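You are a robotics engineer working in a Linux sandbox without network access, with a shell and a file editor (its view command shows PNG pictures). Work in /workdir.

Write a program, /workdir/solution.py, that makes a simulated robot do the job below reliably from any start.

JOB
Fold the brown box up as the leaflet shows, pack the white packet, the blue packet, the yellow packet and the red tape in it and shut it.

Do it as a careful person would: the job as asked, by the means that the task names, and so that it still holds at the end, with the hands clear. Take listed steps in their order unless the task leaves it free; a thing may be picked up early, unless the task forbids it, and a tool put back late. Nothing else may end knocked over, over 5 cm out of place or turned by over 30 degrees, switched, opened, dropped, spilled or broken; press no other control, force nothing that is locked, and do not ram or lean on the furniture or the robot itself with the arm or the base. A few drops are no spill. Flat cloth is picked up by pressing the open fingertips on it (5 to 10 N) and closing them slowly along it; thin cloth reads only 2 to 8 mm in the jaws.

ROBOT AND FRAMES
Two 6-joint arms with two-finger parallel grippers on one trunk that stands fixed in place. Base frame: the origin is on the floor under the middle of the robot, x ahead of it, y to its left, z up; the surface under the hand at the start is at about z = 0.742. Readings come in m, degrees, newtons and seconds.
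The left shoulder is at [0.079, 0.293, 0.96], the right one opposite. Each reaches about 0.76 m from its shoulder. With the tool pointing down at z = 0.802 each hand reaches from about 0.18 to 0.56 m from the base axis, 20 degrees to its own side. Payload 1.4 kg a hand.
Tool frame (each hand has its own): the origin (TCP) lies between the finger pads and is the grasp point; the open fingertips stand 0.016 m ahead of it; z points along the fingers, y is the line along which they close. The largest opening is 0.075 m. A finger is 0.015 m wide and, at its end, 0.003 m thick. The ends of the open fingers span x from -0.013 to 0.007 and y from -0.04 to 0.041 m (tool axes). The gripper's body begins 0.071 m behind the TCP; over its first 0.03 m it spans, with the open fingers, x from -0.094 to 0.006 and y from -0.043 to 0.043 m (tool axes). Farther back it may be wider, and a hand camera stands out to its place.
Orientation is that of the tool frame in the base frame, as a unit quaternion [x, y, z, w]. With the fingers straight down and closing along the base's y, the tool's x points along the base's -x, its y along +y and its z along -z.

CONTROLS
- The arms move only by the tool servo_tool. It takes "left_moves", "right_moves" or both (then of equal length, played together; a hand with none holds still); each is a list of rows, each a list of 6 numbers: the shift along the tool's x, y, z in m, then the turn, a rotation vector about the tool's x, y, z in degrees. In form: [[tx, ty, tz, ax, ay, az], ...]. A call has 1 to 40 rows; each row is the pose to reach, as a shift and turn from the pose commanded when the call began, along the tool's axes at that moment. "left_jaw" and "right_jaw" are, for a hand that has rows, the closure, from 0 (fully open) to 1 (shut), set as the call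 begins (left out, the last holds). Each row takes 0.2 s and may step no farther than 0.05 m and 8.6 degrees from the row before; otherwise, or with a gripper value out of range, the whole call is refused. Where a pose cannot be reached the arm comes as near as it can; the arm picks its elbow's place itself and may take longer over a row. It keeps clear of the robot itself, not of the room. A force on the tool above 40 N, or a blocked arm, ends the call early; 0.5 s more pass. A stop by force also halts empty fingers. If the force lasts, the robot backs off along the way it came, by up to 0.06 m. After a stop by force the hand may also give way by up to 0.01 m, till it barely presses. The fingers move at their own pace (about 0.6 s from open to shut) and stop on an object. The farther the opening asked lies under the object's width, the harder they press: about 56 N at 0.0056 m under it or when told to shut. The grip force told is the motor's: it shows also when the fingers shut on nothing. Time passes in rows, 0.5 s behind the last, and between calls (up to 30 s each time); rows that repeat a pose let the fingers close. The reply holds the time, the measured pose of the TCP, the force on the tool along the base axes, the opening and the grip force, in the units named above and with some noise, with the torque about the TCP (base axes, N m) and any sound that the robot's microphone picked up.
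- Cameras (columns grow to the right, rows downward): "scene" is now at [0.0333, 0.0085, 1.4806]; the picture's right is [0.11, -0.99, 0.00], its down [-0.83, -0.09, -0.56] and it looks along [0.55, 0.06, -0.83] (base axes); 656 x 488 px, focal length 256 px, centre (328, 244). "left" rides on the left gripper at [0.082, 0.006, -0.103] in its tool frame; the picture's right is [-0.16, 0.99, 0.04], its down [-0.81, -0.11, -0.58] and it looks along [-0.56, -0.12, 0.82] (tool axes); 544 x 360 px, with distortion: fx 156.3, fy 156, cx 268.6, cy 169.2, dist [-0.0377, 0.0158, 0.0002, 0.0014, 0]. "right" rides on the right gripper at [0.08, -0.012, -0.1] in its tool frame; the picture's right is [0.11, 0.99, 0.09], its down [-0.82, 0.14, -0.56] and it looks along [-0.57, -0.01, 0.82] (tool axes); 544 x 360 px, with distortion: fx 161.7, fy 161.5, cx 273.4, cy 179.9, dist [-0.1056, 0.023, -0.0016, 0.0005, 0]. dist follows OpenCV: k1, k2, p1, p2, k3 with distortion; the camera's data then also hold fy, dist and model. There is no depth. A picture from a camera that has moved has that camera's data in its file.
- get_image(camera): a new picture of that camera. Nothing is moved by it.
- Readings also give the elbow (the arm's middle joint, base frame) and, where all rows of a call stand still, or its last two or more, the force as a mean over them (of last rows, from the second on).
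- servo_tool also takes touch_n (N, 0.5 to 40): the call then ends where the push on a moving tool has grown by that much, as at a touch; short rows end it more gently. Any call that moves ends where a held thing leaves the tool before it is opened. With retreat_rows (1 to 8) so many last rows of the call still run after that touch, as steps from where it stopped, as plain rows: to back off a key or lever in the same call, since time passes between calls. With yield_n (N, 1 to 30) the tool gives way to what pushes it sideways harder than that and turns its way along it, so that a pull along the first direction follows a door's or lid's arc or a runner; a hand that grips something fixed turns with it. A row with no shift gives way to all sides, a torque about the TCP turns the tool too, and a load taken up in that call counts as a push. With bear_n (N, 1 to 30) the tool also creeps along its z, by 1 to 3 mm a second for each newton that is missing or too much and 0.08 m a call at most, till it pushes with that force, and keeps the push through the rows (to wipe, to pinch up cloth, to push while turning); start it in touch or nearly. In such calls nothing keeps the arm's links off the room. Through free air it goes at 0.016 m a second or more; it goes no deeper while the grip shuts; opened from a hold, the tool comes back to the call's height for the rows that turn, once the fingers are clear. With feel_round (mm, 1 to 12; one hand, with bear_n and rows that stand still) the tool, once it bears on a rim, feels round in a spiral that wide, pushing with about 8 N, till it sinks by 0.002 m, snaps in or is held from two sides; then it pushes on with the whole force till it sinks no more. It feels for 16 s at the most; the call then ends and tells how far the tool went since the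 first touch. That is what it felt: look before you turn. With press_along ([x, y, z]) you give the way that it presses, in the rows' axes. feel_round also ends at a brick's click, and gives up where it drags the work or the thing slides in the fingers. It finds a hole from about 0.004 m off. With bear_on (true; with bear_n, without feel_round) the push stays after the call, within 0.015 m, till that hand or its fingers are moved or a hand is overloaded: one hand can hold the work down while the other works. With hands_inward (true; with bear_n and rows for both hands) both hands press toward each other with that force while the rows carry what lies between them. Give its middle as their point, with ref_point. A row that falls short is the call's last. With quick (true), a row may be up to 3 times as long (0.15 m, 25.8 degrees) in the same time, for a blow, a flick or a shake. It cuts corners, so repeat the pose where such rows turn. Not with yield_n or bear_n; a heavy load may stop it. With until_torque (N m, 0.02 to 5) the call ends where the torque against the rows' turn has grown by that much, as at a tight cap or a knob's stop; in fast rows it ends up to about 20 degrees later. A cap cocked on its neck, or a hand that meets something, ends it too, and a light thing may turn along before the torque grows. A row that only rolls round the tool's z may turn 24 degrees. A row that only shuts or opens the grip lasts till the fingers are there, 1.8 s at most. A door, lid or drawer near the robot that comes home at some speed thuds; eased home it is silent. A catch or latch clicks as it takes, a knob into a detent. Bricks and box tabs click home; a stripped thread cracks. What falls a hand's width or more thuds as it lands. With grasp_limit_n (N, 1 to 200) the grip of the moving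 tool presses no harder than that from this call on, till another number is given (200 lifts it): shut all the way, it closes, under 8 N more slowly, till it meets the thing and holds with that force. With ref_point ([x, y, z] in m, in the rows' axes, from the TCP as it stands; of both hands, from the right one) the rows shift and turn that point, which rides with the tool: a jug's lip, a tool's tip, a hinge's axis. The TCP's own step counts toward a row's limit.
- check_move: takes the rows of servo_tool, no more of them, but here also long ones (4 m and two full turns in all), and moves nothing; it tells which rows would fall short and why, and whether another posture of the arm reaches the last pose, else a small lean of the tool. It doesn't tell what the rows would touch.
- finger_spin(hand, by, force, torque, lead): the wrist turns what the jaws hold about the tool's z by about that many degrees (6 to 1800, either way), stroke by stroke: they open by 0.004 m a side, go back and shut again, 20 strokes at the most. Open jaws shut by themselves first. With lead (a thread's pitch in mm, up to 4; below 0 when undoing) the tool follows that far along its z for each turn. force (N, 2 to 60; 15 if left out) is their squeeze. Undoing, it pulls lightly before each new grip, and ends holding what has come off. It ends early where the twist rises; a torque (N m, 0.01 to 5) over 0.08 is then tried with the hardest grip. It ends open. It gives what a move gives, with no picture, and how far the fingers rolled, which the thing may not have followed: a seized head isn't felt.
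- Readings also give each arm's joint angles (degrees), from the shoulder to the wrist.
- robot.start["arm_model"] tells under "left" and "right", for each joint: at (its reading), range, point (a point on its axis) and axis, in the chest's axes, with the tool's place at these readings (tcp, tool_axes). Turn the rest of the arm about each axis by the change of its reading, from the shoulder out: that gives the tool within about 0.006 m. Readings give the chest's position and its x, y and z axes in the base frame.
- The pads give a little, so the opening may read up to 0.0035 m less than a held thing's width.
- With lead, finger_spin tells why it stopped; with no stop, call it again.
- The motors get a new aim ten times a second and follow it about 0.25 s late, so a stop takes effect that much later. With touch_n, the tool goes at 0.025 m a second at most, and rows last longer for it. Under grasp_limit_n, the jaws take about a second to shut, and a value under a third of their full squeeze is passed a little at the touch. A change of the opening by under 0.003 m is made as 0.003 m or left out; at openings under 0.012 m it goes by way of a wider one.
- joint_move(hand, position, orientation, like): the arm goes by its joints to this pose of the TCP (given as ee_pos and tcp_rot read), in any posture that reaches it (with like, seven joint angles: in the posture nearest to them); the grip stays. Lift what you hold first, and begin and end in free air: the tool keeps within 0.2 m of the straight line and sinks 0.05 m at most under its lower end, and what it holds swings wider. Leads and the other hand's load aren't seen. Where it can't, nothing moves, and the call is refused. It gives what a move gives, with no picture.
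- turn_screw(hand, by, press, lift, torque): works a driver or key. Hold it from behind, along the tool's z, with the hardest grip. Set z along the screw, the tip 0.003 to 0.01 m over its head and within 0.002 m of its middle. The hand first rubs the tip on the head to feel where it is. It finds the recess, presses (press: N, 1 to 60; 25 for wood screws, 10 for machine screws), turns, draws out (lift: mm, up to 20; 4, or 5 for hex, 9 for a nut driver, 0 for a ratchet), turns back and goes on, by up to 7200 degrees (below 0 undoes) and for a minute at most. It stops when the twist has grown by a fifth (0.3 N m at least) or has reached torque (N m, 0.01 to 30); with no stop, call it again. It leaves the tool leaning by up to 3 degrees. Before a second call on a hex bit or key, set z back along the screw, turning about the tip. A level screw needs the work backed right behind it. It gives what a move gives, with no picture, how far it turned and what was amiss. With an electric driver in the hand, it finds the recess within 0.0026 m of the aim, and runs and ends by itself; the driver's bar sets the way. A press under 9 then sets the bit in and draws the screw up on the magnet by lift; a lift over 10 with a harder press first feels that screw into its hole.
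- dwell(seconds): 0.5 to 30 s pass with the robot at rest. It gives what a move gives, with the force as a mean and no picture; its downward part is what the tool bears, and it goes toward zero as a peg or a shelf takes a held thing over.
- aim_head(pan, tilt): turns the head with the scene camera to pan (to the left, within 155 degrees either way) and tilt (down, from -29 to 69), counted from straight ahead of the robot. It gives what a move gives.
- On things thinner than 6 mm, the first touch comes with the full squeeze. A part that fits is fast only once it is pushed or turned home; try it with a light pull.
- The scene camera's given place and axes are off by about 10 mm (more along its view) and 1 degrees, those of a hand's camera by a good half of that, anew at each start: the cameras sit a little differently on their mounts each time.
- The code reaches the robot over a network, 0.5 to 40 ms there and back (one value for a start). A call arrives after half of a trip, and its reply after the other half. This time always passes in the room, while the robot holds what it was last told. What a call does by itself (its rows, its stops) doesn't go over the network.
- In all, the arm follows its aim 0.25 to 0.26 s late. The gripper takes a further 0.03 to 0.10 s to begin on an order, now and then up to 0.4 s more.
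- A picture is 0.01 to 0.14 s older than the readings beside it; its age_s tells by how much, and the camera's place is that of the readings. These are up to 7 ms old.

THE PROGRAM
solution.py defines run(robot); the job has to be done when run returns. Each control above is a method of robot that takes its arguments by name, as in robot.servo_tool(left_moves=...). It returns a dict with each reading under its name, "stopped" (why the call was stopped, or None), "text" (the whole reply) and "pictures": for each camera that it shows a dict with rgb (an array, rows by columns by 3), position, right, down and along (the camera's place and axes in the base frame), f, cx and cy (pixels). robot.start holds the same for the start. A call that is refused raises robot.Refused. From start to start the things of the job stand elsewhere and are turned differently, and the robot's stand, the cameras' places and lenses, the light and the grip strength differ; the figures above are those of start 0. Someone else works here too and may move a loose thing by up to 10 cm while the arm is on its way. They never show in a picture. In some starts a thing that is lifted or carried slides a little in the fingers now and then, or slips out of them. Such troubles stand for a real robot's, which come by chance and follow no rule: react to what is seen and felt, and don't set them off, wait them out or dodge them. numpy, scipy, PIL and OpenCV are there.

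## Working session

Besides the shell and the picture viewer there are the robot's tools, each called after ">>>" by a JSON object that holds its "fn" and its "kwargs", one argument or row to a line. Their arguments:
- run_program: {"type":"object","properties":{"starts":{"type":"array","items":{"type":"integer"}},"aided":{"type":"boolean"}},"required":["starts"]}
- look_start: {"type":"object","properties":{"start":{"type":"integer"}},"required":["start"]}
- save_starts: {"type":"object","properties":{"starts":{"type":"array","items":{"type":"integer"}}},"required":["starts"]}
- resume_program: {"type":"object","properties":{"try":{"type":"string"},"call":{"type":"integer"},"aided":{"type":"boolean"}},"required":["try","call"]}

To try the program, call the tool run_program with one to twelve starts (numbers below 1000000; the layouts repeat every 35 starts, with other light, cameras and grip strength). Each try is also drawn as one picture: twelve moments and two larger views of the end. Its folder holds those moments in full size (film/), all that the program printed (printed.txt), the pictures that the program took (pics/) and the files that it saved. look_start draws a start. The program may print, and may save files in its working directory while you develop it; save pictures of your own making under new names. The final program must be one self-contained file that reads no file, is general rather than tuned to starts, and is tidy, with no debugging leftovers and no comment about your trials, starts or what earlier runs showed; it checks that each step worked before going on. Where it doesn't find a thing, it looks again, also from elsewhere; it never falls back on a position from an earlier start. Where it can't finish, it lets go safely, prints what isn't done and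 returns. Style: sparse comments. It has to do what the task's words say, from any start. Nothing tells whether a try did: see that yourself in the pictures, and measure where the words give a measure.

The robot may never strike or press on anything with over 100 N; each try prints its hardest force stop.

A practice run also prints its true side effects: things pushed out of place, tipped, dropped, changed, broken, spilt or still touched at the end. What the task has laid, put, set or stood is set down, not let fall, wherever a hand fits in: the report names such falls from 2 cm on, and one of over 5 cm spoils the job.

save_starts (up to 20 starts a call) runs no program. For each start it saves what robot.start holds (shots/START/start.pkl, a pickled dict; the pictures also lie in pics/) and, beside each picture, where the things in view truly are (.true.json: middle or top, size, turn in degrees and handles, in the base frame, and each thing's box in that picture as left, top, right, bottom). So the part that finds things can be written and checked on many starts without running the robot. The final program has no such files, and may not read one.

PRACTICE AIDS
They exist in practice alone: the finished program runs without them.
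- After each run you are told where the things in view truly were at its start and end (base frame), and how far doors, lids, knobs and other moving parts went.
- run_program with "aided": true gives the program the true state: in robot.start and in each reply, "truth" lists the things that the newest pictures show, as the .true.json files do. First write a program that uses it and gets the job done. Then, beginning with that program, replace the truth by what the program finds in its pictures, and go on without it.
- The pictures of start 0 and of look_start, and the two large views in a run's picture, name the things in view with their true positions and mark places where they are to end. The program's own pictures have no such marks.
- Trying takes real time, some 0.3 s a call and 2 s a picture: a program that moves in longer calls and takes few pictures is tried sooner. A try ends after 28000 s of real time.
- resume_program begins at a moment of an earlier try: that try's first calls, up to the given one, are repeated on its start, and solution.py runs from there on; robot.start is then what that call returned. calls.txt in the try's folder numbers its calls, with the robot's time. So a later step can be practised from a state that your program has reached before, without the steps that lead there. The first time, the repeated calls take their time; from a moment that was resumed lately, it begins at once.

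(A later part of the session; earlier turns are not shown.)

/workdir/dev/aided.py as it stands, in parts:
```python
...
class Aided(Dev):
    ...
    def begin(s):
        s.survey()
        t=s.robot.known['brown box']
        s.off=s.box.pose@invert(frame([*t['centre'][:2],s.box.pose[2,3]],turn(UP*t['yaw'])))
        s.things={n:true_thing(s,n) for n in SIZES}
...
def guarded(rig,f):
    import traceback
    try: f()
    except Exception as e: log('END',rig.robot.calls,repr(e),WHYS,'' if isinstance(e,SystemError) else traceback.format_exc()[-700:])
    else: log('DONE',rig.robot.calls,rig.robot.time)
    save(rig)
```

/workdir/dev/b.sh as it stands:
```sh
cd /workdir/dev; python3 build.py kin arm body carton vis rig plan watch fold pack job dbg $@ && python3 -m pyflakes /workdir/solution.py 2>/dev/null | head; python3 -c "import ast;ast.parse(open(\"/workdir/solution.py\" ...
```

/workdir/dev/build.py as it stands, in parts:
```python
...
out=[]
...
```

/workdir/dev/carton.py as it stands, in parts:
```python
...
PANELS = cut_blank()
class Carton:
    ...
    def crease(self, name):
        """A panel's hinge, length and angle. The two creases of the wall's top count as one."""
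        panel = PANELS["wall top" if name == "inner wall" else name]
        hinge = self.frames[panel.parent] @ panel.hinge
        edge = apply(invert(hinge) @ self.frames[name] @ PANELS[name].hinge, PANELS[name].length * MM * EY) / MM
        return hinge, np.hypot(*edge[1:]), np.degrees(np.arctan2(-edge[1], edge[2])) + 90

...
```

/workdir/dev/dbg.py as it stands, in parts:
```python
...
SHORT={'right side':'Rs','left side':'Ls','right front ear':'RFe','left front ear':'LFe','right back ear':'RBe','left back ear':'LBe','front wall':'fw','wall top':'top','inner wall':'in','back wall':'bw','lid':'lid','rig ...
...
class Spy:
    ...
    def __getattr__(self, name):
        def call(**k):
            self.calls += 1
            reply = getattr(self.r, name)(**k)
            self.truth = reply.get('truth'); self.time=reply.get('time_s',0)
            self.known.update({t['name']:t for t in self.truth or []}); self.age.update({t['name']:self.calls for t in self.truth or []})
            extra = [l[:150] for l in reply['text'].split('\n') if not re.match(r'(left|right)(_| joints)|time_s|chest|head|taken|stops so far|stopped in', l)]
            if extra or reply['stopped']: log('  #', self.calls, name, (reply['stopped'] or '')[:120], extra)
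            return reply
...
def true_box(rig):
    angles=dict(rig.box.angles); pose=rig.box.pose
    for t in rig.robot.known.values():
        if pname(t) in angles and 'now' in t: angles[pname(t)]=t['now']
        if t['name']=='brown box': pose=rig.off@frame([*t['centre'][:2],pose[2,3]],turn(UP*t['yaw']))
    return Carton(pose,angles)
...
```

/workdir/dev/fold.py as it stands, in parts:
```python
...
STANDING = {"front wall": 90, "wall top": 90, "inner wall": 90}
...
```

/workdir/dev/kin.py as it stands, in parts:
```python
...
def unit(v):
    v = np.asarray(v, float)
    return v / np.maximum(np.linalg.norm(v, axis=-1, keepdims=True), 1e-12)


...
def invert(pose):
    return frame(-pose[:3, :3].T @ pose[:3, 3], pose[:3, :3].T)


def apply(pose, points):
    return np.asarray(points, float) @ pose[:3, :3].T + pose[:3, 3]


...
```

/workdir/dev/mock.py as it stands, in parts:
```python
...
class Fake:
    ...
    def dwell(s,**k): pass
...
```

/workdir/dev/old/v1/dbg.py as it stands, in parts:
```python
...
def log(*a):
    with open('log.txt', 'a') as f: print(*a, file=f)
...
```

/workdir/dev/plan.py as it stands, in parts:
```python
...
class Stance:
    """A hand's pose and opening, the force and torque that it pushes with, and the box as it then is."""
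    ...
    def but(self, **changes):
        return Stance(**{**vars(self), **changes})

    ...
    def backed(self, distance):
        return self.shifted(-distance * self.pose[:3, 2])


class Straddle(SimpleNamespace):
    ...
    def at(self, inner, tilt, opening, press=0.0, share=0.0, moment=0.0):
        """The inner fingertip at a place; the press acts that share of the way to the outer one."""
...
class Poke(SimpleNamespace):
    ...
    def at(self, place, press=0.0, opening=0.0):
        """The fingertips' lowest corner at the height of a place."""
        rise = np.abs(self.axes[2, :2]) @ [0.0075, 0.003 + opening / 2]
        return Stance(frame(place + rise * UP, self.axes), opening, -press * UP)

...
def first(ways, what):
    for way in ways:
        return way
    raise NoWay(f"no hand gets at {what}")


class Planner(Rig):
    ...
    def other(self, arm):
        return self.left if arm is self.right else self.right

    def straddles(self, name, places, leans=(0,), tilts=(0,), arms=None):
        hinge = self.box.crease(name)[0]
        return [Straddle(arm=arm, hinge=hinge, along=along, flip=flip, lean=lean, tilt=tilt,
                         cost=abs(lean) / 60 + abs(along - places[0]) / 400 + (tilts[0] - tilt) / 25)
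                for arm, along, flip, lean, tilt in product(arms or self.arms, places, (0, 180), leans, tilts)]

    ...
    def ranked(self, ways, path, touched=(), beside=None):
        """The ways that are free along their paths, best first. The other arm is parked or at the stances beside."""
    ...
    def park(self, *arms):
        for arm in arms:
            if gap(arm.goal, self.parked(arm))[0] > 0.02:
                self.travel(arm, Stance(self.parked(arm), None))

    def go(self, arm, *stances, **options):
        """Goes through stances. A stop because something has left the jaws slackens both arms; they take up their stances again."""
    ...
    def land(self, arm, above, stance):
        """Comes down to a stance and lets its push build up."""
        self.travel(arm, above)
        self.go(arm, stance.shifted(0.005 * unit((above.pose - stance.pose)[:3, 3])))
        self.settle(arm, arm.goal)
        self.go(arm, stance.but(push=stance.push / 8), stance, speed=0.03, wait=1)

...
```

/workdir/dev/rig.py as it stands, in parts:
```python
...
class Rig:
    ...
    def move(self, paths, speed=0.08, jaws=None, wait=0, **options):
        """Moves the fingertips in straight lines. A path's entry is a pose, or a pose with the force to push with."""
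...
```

```bash
cd /workdir/runs; for d in 073*; do echo == $d; cat $d/log.txt | cut -c1-200; done | head -330
```

```text
== 073_start13
table 0.59 0.24 [ 213.8 -119.2  742.     0.     0.    -1.2] [346.8 -11.7   0.    0.    0.    1.3]
table 0.91 0.53 [ 229.2 -133.   741.6    0.     0.    -1.3] [355.5   1.1   0.    0.    0.    0.7]
survey 0.60 111111111111110 [0.6 0.4 0.6 1.6 1.  0.6 0.5 1.4 1.4 0.8 1.  0.7 0.9 0.4] 
 [  0.5  -0.4   0.2   2.2   1.9  -1.9  -3.1   4.4 -10.1   0.   -0.2  -0.    8.6  -2.7  -3.5  -0.   -0.1  -0. ] 
 [ 0.1 -0.2  0.3  0.8 -0.5  5.7 -1.4  0.4 -6.8  0.1 -0.5 -0.2  6.2 -4.1 -2.7  0.  -0.2  0. ] 
 [ 6.4 -3.9 -4.7  1.1 -0.6  0.2] [ 383.3 -125.9  743.1] [  0.    0.  151.6]
37 stroke left side 138 r(0,180,0,30)1.0
  44 squeeze -15,2,52,-1: r -110,0,1 e-1,0,1 F-1,-0,26 o66.2 | box386,-127/151 B=305,274,752/91 R=433,222,751/38 W=514,120,752/-22 Y=329,147,751/64
  # 45 servo_tool stopped in row 4 (right hand): the force on the tool passed its limit at 40 N (the readings are from after the stop); th []
END 45 Failed('the right hand was stopped') {} n.py", line 1465, in do
    return self.act(*move)
           ~~~~~~~~^^^^^^^
  File "solution.py", line 1455, in act
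    for ways in move(*arguments):
                ~~~~^^^^^^^^^^^^
  File "solution.py", line 1033, in stroke
    self.go(arm, way.at(pin, tilt, max(width - 6, narrowest), press, -0.02, 0.003 * tilt),
    ~~~~~~~^^^^^^^^^^^^^^^^^^^^^^^^^^^^^^^^^^^^^^^^^^^^^^^^^^^^^^^^^^^^^^^^^^^^^^^^^^^^^^^
            jaws={arm: max(width - 11, narrowest) * MM}, wait=1); self.say('tilt', way)
            ^^^^^^^^^^^^^^^^^^^^^^^^^^^^^^^^^^^^^^^^^^^^^^^^^^^^
  File "solution.py", line 899, in go
    raise Failed(f"the {arm.name} hand was stopped")
<run_path>.Failed: the right hand was stopped

== 073_start21
table 0.67 0.52 [ 242.3 -124.1  742.     0.     0.    -0.5] [369.9 -18.1   0.    0.    0.   -0.7]
table 0.91 0.69 [ 218.  -105.4  750.6    0.     0.    -0.7] [354.8 -20.5   0.    0.    0.   -0.7]
survey 0.67 111111111111111 [0.2 1.  0.7 1.5 1.3 0.8 0.7 0.8 1.2 1.4 1.2 2.3 0.9 1.1 1.8] 
 [-0.5 -0.6 -0.  -3.  -2.4 -1.5 -0.3 -4.8 12.2  0.2  0.2  0.2 -8.4  1.5  2.3  0.1  0.4  0. ] 
 [ 0.  -0.5 -0.3  6.   1.1 -1.6  3.7 -5.3  0.7 -0.   0.2  0.1 25.9  3.9 -6.4 -0.5  0.1  0. ] 
 [-1.8  8.9 -2.5 -0.8  0.2  0.1] [388.8 -65.6 752.1] [  0.    0.  173.5]
38 stroke left side 138 r(22,180,0,30)1.0
  42 squeeze -14,0,54,-2: r -111,21,-1 e-2,-1,-1 F-1,-0,25 o68.1 | box387,-63/173 B=594,135,759/65 R=324,180,758/21 W=472,172,759/78 Y=400,222,758/-19
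  46 held -16,-1,25,22: r -96,20,11 e-0,-2,-3 F-2,0,23 o47.1 | box386,-63/174 Ls=5
  52 watch: | box384,-62/174
52 stroke left side 138 r(22,180,0,30)1.0
  59 squeeze -17,-0,53,0: r -110,21,0 e-1,-1,-1 F1,0,24 o69.4 | Ls=6
  63 held -18,-1,37,30: r -101,21,15 e2,-1,-2 F0,1,24 o63.2 | Ls=43
  69 watch: | Ls=21
69 stroke left side 138 r(0,180,0,30)1.0
  76 squeeze -18,0,50,1: r -107,-2,1 e-2,-2,-1 F0,1,24 o67.6 |
  82 held -15,0,30,27: r -99,-3,13 e-3,-3,-2 F-2,1,21 o52.8 | box379,-61/174 Ls=58
  88 watch: | box376,-61/174 Ls=31
88 stroke left side 138 r(0,180,0,30)1.0
  93 squeeze -21,-0,46,1: r -104,-3,0 e-3,-3,-1 F-1,0,25 o67.3 |
  100 held -18,-1,9,15: r -87,-4,7 e-6,-4,-2 F-3,1,22 o30.4 | box374,-60/175 Ls=97
  106 watch: | box367,-59/175 Ls=55
106 stroke left side 138 r(0,180,0,30)1.0
  113 squeeze -37,-0,22,-1: r -84,-1,-1 e3,-1,-2 F2,0,19 o58.8 | Ls=66
  119 held -36,1,-12,15: r -68,-4,8 e-2,-4,-1 F-2,1,17 o28.6 | box368,-59/175 Ls=128
  125 watch: | box364,-58/175 Ls=75
125 stroke left side 138 r(0,180,0,30)1.0
  130 squeeze -52,-0,5,-1: r -68,-2,-0 e3,-2,-2 F2,-0,18 o57.7 | Ls=84
  134 held -52,1,-18,21: r -57,-6,11 e-2,-6,-0 F-2,1,17 o39.8 | Ls=131
  140 watch: | box362,-57/176 Ls=77
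140 stroke left side 138 r(0,180,0,30)1.0
  147 squeeze -55,-0,4,-1: r -66,0,-1 e3,0,-2 F2,0,17 o58.2 | Ls=89
  151 held -55,1,-19,21: r -54,-3,11 e-1,-3,-0 F-1,0,18 o40.6 | Ls=133
  157 watch: | box360,-56/176 Ls=79 R=324,181,758/21
157 stroke left side 138 r(0,180,0,30)1.0
  162 squeeze -55,-0,3,-1: r -65,-1,-0 e2,-1,-2 F2,1,17 o58.0 | Ls=89
  166 held -54,1,-20,21: r -54,-5,11 e-3,-5,-0 F-1,-2,19 o40.0 | LBe=-1 LFe=-1 Ls=134
  172 watch: | box357,-55/176 Ls=79
  no way no hand gets at the right side {'reach': 33, 'virtual': 27}
  course [ 378.6  -57.4 -172.7] []
172 drag  r(0,0,0)1.0 [ 378.6  -57.4 -172.7]
  178 dragged: r -11,14,0 e8,16,-1 F-0,1,11 o69.9 | box368,-68/176
  181 watch: | box368,-67/176
181 stroke right side 138 l(50,180,0,30)0.1
  189 squeeze -12,3,51,1: l 111,-56,2 e2,-6,2 F1,0,27 o63.2 | box366,-67/176
  193 held -8,6,41,37: l 108,-54,21 e8,-4,6 F3,-3,27 o57.7 | Rs=41
  199 watch: | box367,-67/176 Rs=20
199 stroke right side 138 l(22,180,0,22)0.5
  206 squeeze -15,4,47,4: l 107,-27,4 e1,-5,2 F1,1,27 o62.4 |
  211 held -12,6,40,28: l 105,-24,17 e7,-2,5 F-1,0,28 o56.4 | box367,-68/176 Rs=49
  217 watch: | box369,-68/176 Rs=26
217 stroke right side 138 l(50,180,0,26)0.5
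  222 squeeze -19,3,46,3: l 105,-54,3 e1,-4,2 F1,-0,28 o64.5 | box368,-68/176
  227 held -15,6,34,31: l 101,-51,18 e6,-1,5 F-1,1,28 o54.3 | box369,-68/176 Rs=62
  233 watch: | box370,-68/176 Rs=34
233 stroke right side 138 l(50,180,0,22)0.8
  238 squeeze -22,3,40,4: l 101,-54,4 e1,-4,2 F-0,0,28 o61.6 | Rs=37
  244 held -20,6,2,15: l 83,-51,11 e5,-1,4 F1,2,29 o24.2 | Rs=105
  250 watch: | box372,-68/176 Rs=61
250 stroke right side 138 r(0,0,0,30)1.0
  # 255 servo_tool stopped in row 3 (right hand): the force on the tool passed its limit at 40 N (the readings are from after the stop); th []
END 255 Failed('the right hand was stopped') {} ^^^^^^^^^^^^^^^^^^^^^^^^^^^^^
  File "solution.py", line 1465, in do
    return self.act(*move)
           ~~~~~~~~^^^^^^^
  File "solution.py", line 1455, in act
    for ways in move(*arguments):
                ~~~~^^^^^^^^^^^^
  File "solution.py", line 1028, in stroke
    self.land(arm, *way.path[:2]); self.say('press', way)
    ~~~~~~~~~^^^^^^^^^^^^^^^^^^^^
  File "solution.py", line 906, in land
    self.go(arm, stance.but(push=stance.push / 8), stance, speed=0.03, wait=1)
    ~~~~~~~^^^^^^^^^^^^^^^^^^^^^^^^^^^^^^^^^^^^^^^^^^^^^^^^^^^^^^^^^^^^^^^^^^^
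  File "solution.py", line 899, in go
    raise Failed(f"the {arm.name} hand was stopped")
<run_path>.Failed: the right hand was stopped

== 073_start4
table 0.75 0.47 [ 235.6 -193.8  742.     0.     0.    -0.5] [364.   -4.5   0.    0.    0.    0. ]
table 0.91 0.65 [ 229.2 -198.5  749.5    0.     0.    -1.3] [356.5   0.5   0.    0.    0.    0.3]
survey 0.59 111111111111111 [0.1 1.1 0.4 0.7 0.8 1.2 0.8 1.3 1.2 1.2 0.6 1.1 0.7 1.4 0.8] 
 [-0.1  0.3  0.2 -1.4  0.1 -5.5 -1.7 -4.5 -9.2 -0.5 -0.   0.1 -3.2 -3.7 -1.6  0.  -0.8  0. ] 
 [  0.1  -0.5   0.   -0.2   1.7  -3.7  -1.6   2.6 -14.4  -0.3  -0.2  -0.2  -0.8   7.4  -0.5  -0.2   0.3   0. ] 
 [ 2.1  1.3  7.4  0.1 -0.1  0.3] [ 391.1 -142.7  751. ] [  0.    0.  167.8]
38 stroke left side 138 r(0,180,0,30)1.0
  45 squeeze -16,3,51,-0: r -109,-2,1 e-0,-2,1 F-2,-0,26 o67.2 | box393,-143/168 B=313,122,759/141 R=593,143,758/104 W=421,98,760/-165 Y=442,166,759/-8
  49 held -15,2,24,25: r -96,0,13 e-1,0,1 F1,0,25 o45.5 |
  55 watch: | box392,-142/168
55 stroke left side 138 r(0,180,0,30)1.0
  62 squeeze -15,3,52,0: r -110,-2,2 e-1,-2,2 F-1,0,25 o67.2 | box393,-142/168
  66 held -15,2,26,25: r -97,-0,14 e-1,-0,1 F-2,1,23 o46.3 |
  72 watch: | box392,-141/168
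72 stroke left side 138 r(0,180,0,30)1.0
  79 squeeze -17,2,52,-0: r -109,-1,1 e-0,-1,1 F-3,-1,25 o69.0 | box393,-141/168
  83 held -17,2,25,26: r -96,0,14 e1,0,1 F-2,1,26 o48.0 |
  89 watch: | box392,-141/168 W=421,99,760/-165
89 stroke left side 138 r(0,180,0,30)1.0
  96 squeeze -16,3,52,0: r -109,-2,1 e-0,-2,1 F-2,-1,26 o67.8 |
  100 held -16,2,25,25: r -96,-0,13 e-0,-0,0 F-0,0,25 o46.2 | box393,-141/168
  106 watch: | box391,-140/168
106 stroke left side 138 r(0,180,0,30)1.0
  114 squeeze -16,2,53,-0: r -110,-1,1 e-1,-1,1 F-0,1,25 o68.6 | box392,-140/168
  118 held -14,2,33,30: r -101,-1,16 e-2,-1,1 F-2,-1,25 o54.6 | box391,-140/168 Ls=6
  124 watch: | box390,-140/168
124 stroke left side 138 r(0,180,0,30)1.0
  131 squeeze -14,2,52,3: r -110,-1,3 e-2,-1,1 F2,0,26 o65.8 |
  135 held -4,3,38,29: r -109,-2,16 e-11,-2,2 F-5,1,20 o49.2 | box386,-139/169 Ls=34
  141 watch: | box379,-138/169 Ls=15
141 stroke left side 138 r(0,180,0,30)1.0
  148 squeeze -17,2,50,3: r -108,-1,3 e-1,-1,1 F-1,1,25 o67.4 | Ls=16
  154 held -4,3,36,28: r -107,-1,16 e-13,-1,3 F-3,1,20 o46.6 | box373,-137/170 Ls=46
  160 watch: | box365,-137/171 Ls=24
160 stroke left side 138 r(0,180,0,30)1.0
  166 squeeze -21,2,48,2: r -105,-0,2 e-0,-0,1 F0,-0,26 o68.2 |
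  173 held -6,5,28,26: r -102,-1,16 e-12,-1,3 F-4,-1,21 o40.4 | box356,-135/172 Ls=61
  179 watch: | box348,-135/173 Ls=32
179 stroke left side 138 r(0,180,0,30)1.0
  # 186 servo_tool stopped in row 3 (right hand): the force on the tool passed its limit at 40 N (the readings are from after the stop); th []
END 186 Failed('the right hand was stopped') {} ^^^^^^^^^^^^^^^^^^^^^^^^^^^^^
  File "solution.py", line 1465, in do
    return self.act(*move)
           ~~~~~~~~^^^^^^^
  File "solution.py", line 1455, in act
    for ways in move(*arguments):
                ~~~~^^^^^^^^^^^^
  File "solution.py", line 1028, in stroke
    self.land(arm, *way.path[:2]); self.say('press', way)
    ~~~~~~~~~^^^^^^^^^^^^^^^^^^^^
  File "solution.py", line 906, in land
    self.go(arm, stance.but(push=stance.push / 8), stance, speed=0.03, wait=1)
    ~~~~~~~^^^^^^^^^^^^^^^^^^^^^^^^^^^^^^^^^^^^^^^^^^^^^^^^^^^^^^^^^^^^^^^^^^^
  File "solution.py", line 899, in go
    raise Failed(f"the {arm.name} hand was stopped")
<run_path>.Failed: the right hand was stopped
```

```bash
cd /workdir/runs; for d in 072* 073*; do echo $d $(stat -c %y $d/log.txt | cut -c12-19) $(ls -tr $d/pics/* | head -1 | xargs stat -c %y | cut -c12-19) $(stat -c %y $d/film.png | cut -c12-19); done; ls -la --time-style=full-iso 073_start21/st | cut -c30-90 | head -20; ls 073_start21; tail -3 073_start21/calls.txt | cut -c1-900; tail -2 073_start13/calls.txt | cut -c1-900; grep -n "def land" -A14 ../dev/old/v1/*.py | cut -c1-200
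```

```text
072_start0 10:46:05 00:00:00 00:00:00
072_start11 10:46:03 00:00:00 00:00:00
072_start13 10:46:13 00:00:00 00:00:00
072_start16 10:46:55 00:00:00 00:00:00
072_start17 10:46:07 00:00:00 00:00:00
072_start2 10:46:34 00:00:00 00:00:00
072_start22 10:46:33 00:00:00 00:00:00
072_start28 10:46:25 00:00:00 00:00:00
072_start29 10:46:45 00:00:00 00:00:00
072_start33 10:46:56 00:00:00 00:00:00
072_start6 10:46:23 00:00:00 00:00:00
073_start13 11:07:50 00:00:00 00:00:00
073_start21 11:13:36 00:00:00 00:00:00
073_start4 11:11:16 00:00:00 00:00:00

6 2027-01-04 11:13:36.369224970 +0000 .
6 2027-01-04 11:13:56.543571687 +0000 ..
2 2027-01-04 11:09:34.289846419 +0000 106.pkl
2 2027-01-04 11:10:03.997930098 +0000 125.pkl
2 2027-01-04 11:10:28.616033021 +0000 140.pkl
2 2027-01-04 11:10:54.271565026 +0000 157.pkl
1 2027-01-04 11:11:19.630512480 +0000 172.pkl
2 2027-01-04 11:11:32.116206886 +0000 181.pkl
0 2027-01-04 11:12:04.003567574 +0000 199.pkl
0 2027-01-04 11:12:33.514117786 +0000 217.pkl
0 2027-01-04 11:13:00.989983379 +0000 233.pkl
0 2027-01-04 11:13:28.907570677 +0000 250.pkl
7 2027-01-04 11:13:36.369762370 +0000 255.pkl
1 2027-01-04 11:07:35.473074861 +0000 38.pkl
5 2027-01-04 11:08:04.373586278 +0000 52.pkl
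5 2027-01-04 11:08:32.949537865 +0000 69.pkl
2 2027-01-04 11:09:03.846746384 +0000 88.pkl
calls.txt
film
film.png
log.txt
pics
printed.txt
rec
solution.py
st
253 424.5 s servo_tool
254 425.4 s servo_tool
255 426.3 s servo_tool
44 94.8 s servo_tool
45 96.5 s servo_tool
../dev/old/v1/fold.py:24:    def land(self, arm, stance, height):
../dev/old/v1/fold.py-25-        """Comes down with the fingertips from that high above and lets the push build up."""
../dev/old/v1/fold.py-26-        self.travel(arm, stance.backed(height))
../dev/old/v1/fold.py-27-        self.go(arm, stance.backed(0.005))
../dev/old/v1/fold.py-28-        self.settle(arm, arm.goal)
../dev/old/v1/fold.py-29-        self.go(arm, Stance(stance.pose, stance.opening, stance.push / 8), stance, speed=0.03, wait=1)
../dev/old/v1/fold.py-30-
../dev/old/v1/fold.py-31-    def stroke(self, name, places, held):
../dev/old/v1/fold.py-32-        """Bends a panel on, to the held angle at most: one fingertip pins the card behind the crease, the other takes the panel along."""
../dev/old/v1/fold.py-33-        length, angle = PANELS[name].length, self.box.angles[name]
../dev/old/v1/fold.py-34-        pin = (-min(length + 7, 67 - length * cosd(angle)), CARD / 2)
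../dev/old/v1/fold.py-35-        held = min(held, 50 - 2.5 * pin[0])
../dev/old/v1/fold.py-36-        depth = CARD / 2 - np.dot([sind(held), -cosd(held)], pin)
../dev/old/v1/fold.py-37-        low, share, press = (-2.5, 0.15, 26) if angle < 5 else (0, 0, 26 if angle < 50 else 20)
../dev/old/v1/fold.py-38-
```

```bash
cd /workdir/dev
python3 - <<'E'
s=open('plan.py').read()
s=s.replace("""        self.go(arm, stance.but(push=stance.push / 8), stance, speed=0.03, wait=1)""","""        light = unit(stance.push) * min(np.linalg.norm(stance.push), 4.5)
        self.go(arm, *(stance.but(push=light * k / 3) for k in range(4)), stance, speed=0.013, wait=1)""")
open('plan.py','w').write(s)
s=open('aided.py').read()
s=s.replace("'' if isinstance(e,SystemError) else traceback.format_exc()[-700:])","[(f.name,f.lineno) for f in traceback.extract_tb(e.__traceback__)][-5:])")
open('aided.py','w').write(s)
s=open('dbg.py').read()
s=s.replace("self.truth = reply.get('truth');","self.truth = reply.get('truth'); self.reply={k:v for k,v in reply.items() if k!='pictures'};")
open('dbg.py','w').write(s)
E
cat > x3.py <<'E'
from aided import *
def first_stroke(s,name,S,steps):
    _, length, angle = s.box.crease(name); pin=(length-67,1.5); press=24
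    def path(way):
        st=way.at(pin,-2.5,75,press,.15); return [st.backed(.025),st,st.backed(.07),way.at(pin,26,60,press)]
    try: way=first(s.ranked(s.straddles(name,(0,-22,22,-40,40)),path,STANDING if name in STANDING else {name,PANELS[name].parent}),name)
    except NoWay: return log(name,'noway')
    arm=way.arm; out=[]
    def rec(w):
        B=true_box(s); f=apply(invert(B.crease(name)[0])@arm.pose,[[0,arm.opening/2,0],[0,-arm.opening/2,0]])[:,1:]*1000; f=f[np.argsort(f[:,0])]
        out.append(f"{w}: a{B.crease(name)[2]:.0f} i{f[0,0]:.0f},{f[0,1]:.0f} dz{f[1,1]-f[0,1]:.1f} o{arm.opening*1000:.0f} g{s.robot.reply[arm.name+'_grip_force']:.0f} F{arm.force[2]:.0f} |")
    s.park(s.other(arm))
    try:
        s.land(arm,*way.path[:2])
        s.go(arm,way.at(pin,-2.5,67,press,.15),jaws={arm:.055},grasp_limit_n=S,wait=6); rec('sq')
        for t in steps:
            s.go(arm,way.at(pin,t,arm.opening*1000-1,press,-.02,.003*t),jaws={arm:.05},grasp_limit_n=S if t<20 else 8); rec(t)
        s.robot.dwell(seconds=5); rec('h'); w=arm.opening*1000
        s.go(arm,way.at(pin,0,w,8),jaws=None); s.go(arm,way.at(pin,0,75,0),grasp_limit_n=200)
    except Failed: out.append('STOP'); s.go(arm,Stance(arm.goal,.075),grasp_limit_n=200)
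    s.go(arm,way.path[2]); s.box=true_box(s)
    log(SHORT[name],arm.name[0],'S',S,*out,'rest %.0f'%s.box.crease(name)[2])
def run(robot):
    s=Aided(Spy(robot)); s.begin(); open('log.txt','w')
    def work():
        s.move({a:a.goal for a in s.arms},jaws={a:0 for a in s.arms},wait=5); log('grip',s.robot.reply['left_grip_force'],s.robot.reply['right_grip_force'])
        for name,S,steps in (('left side',16,(4,8,15,28)),('left wing',20,(15,28)),('flap',16,(15,28)),('right wing',12,(4,8,15)),('right side',20,(15,28)),('inner wall',16,(15,28))): first_stroke(s,name,S,steps)
    guarded(s,work)
E
bash b.sh aided x3
```

```text
(no output)
```

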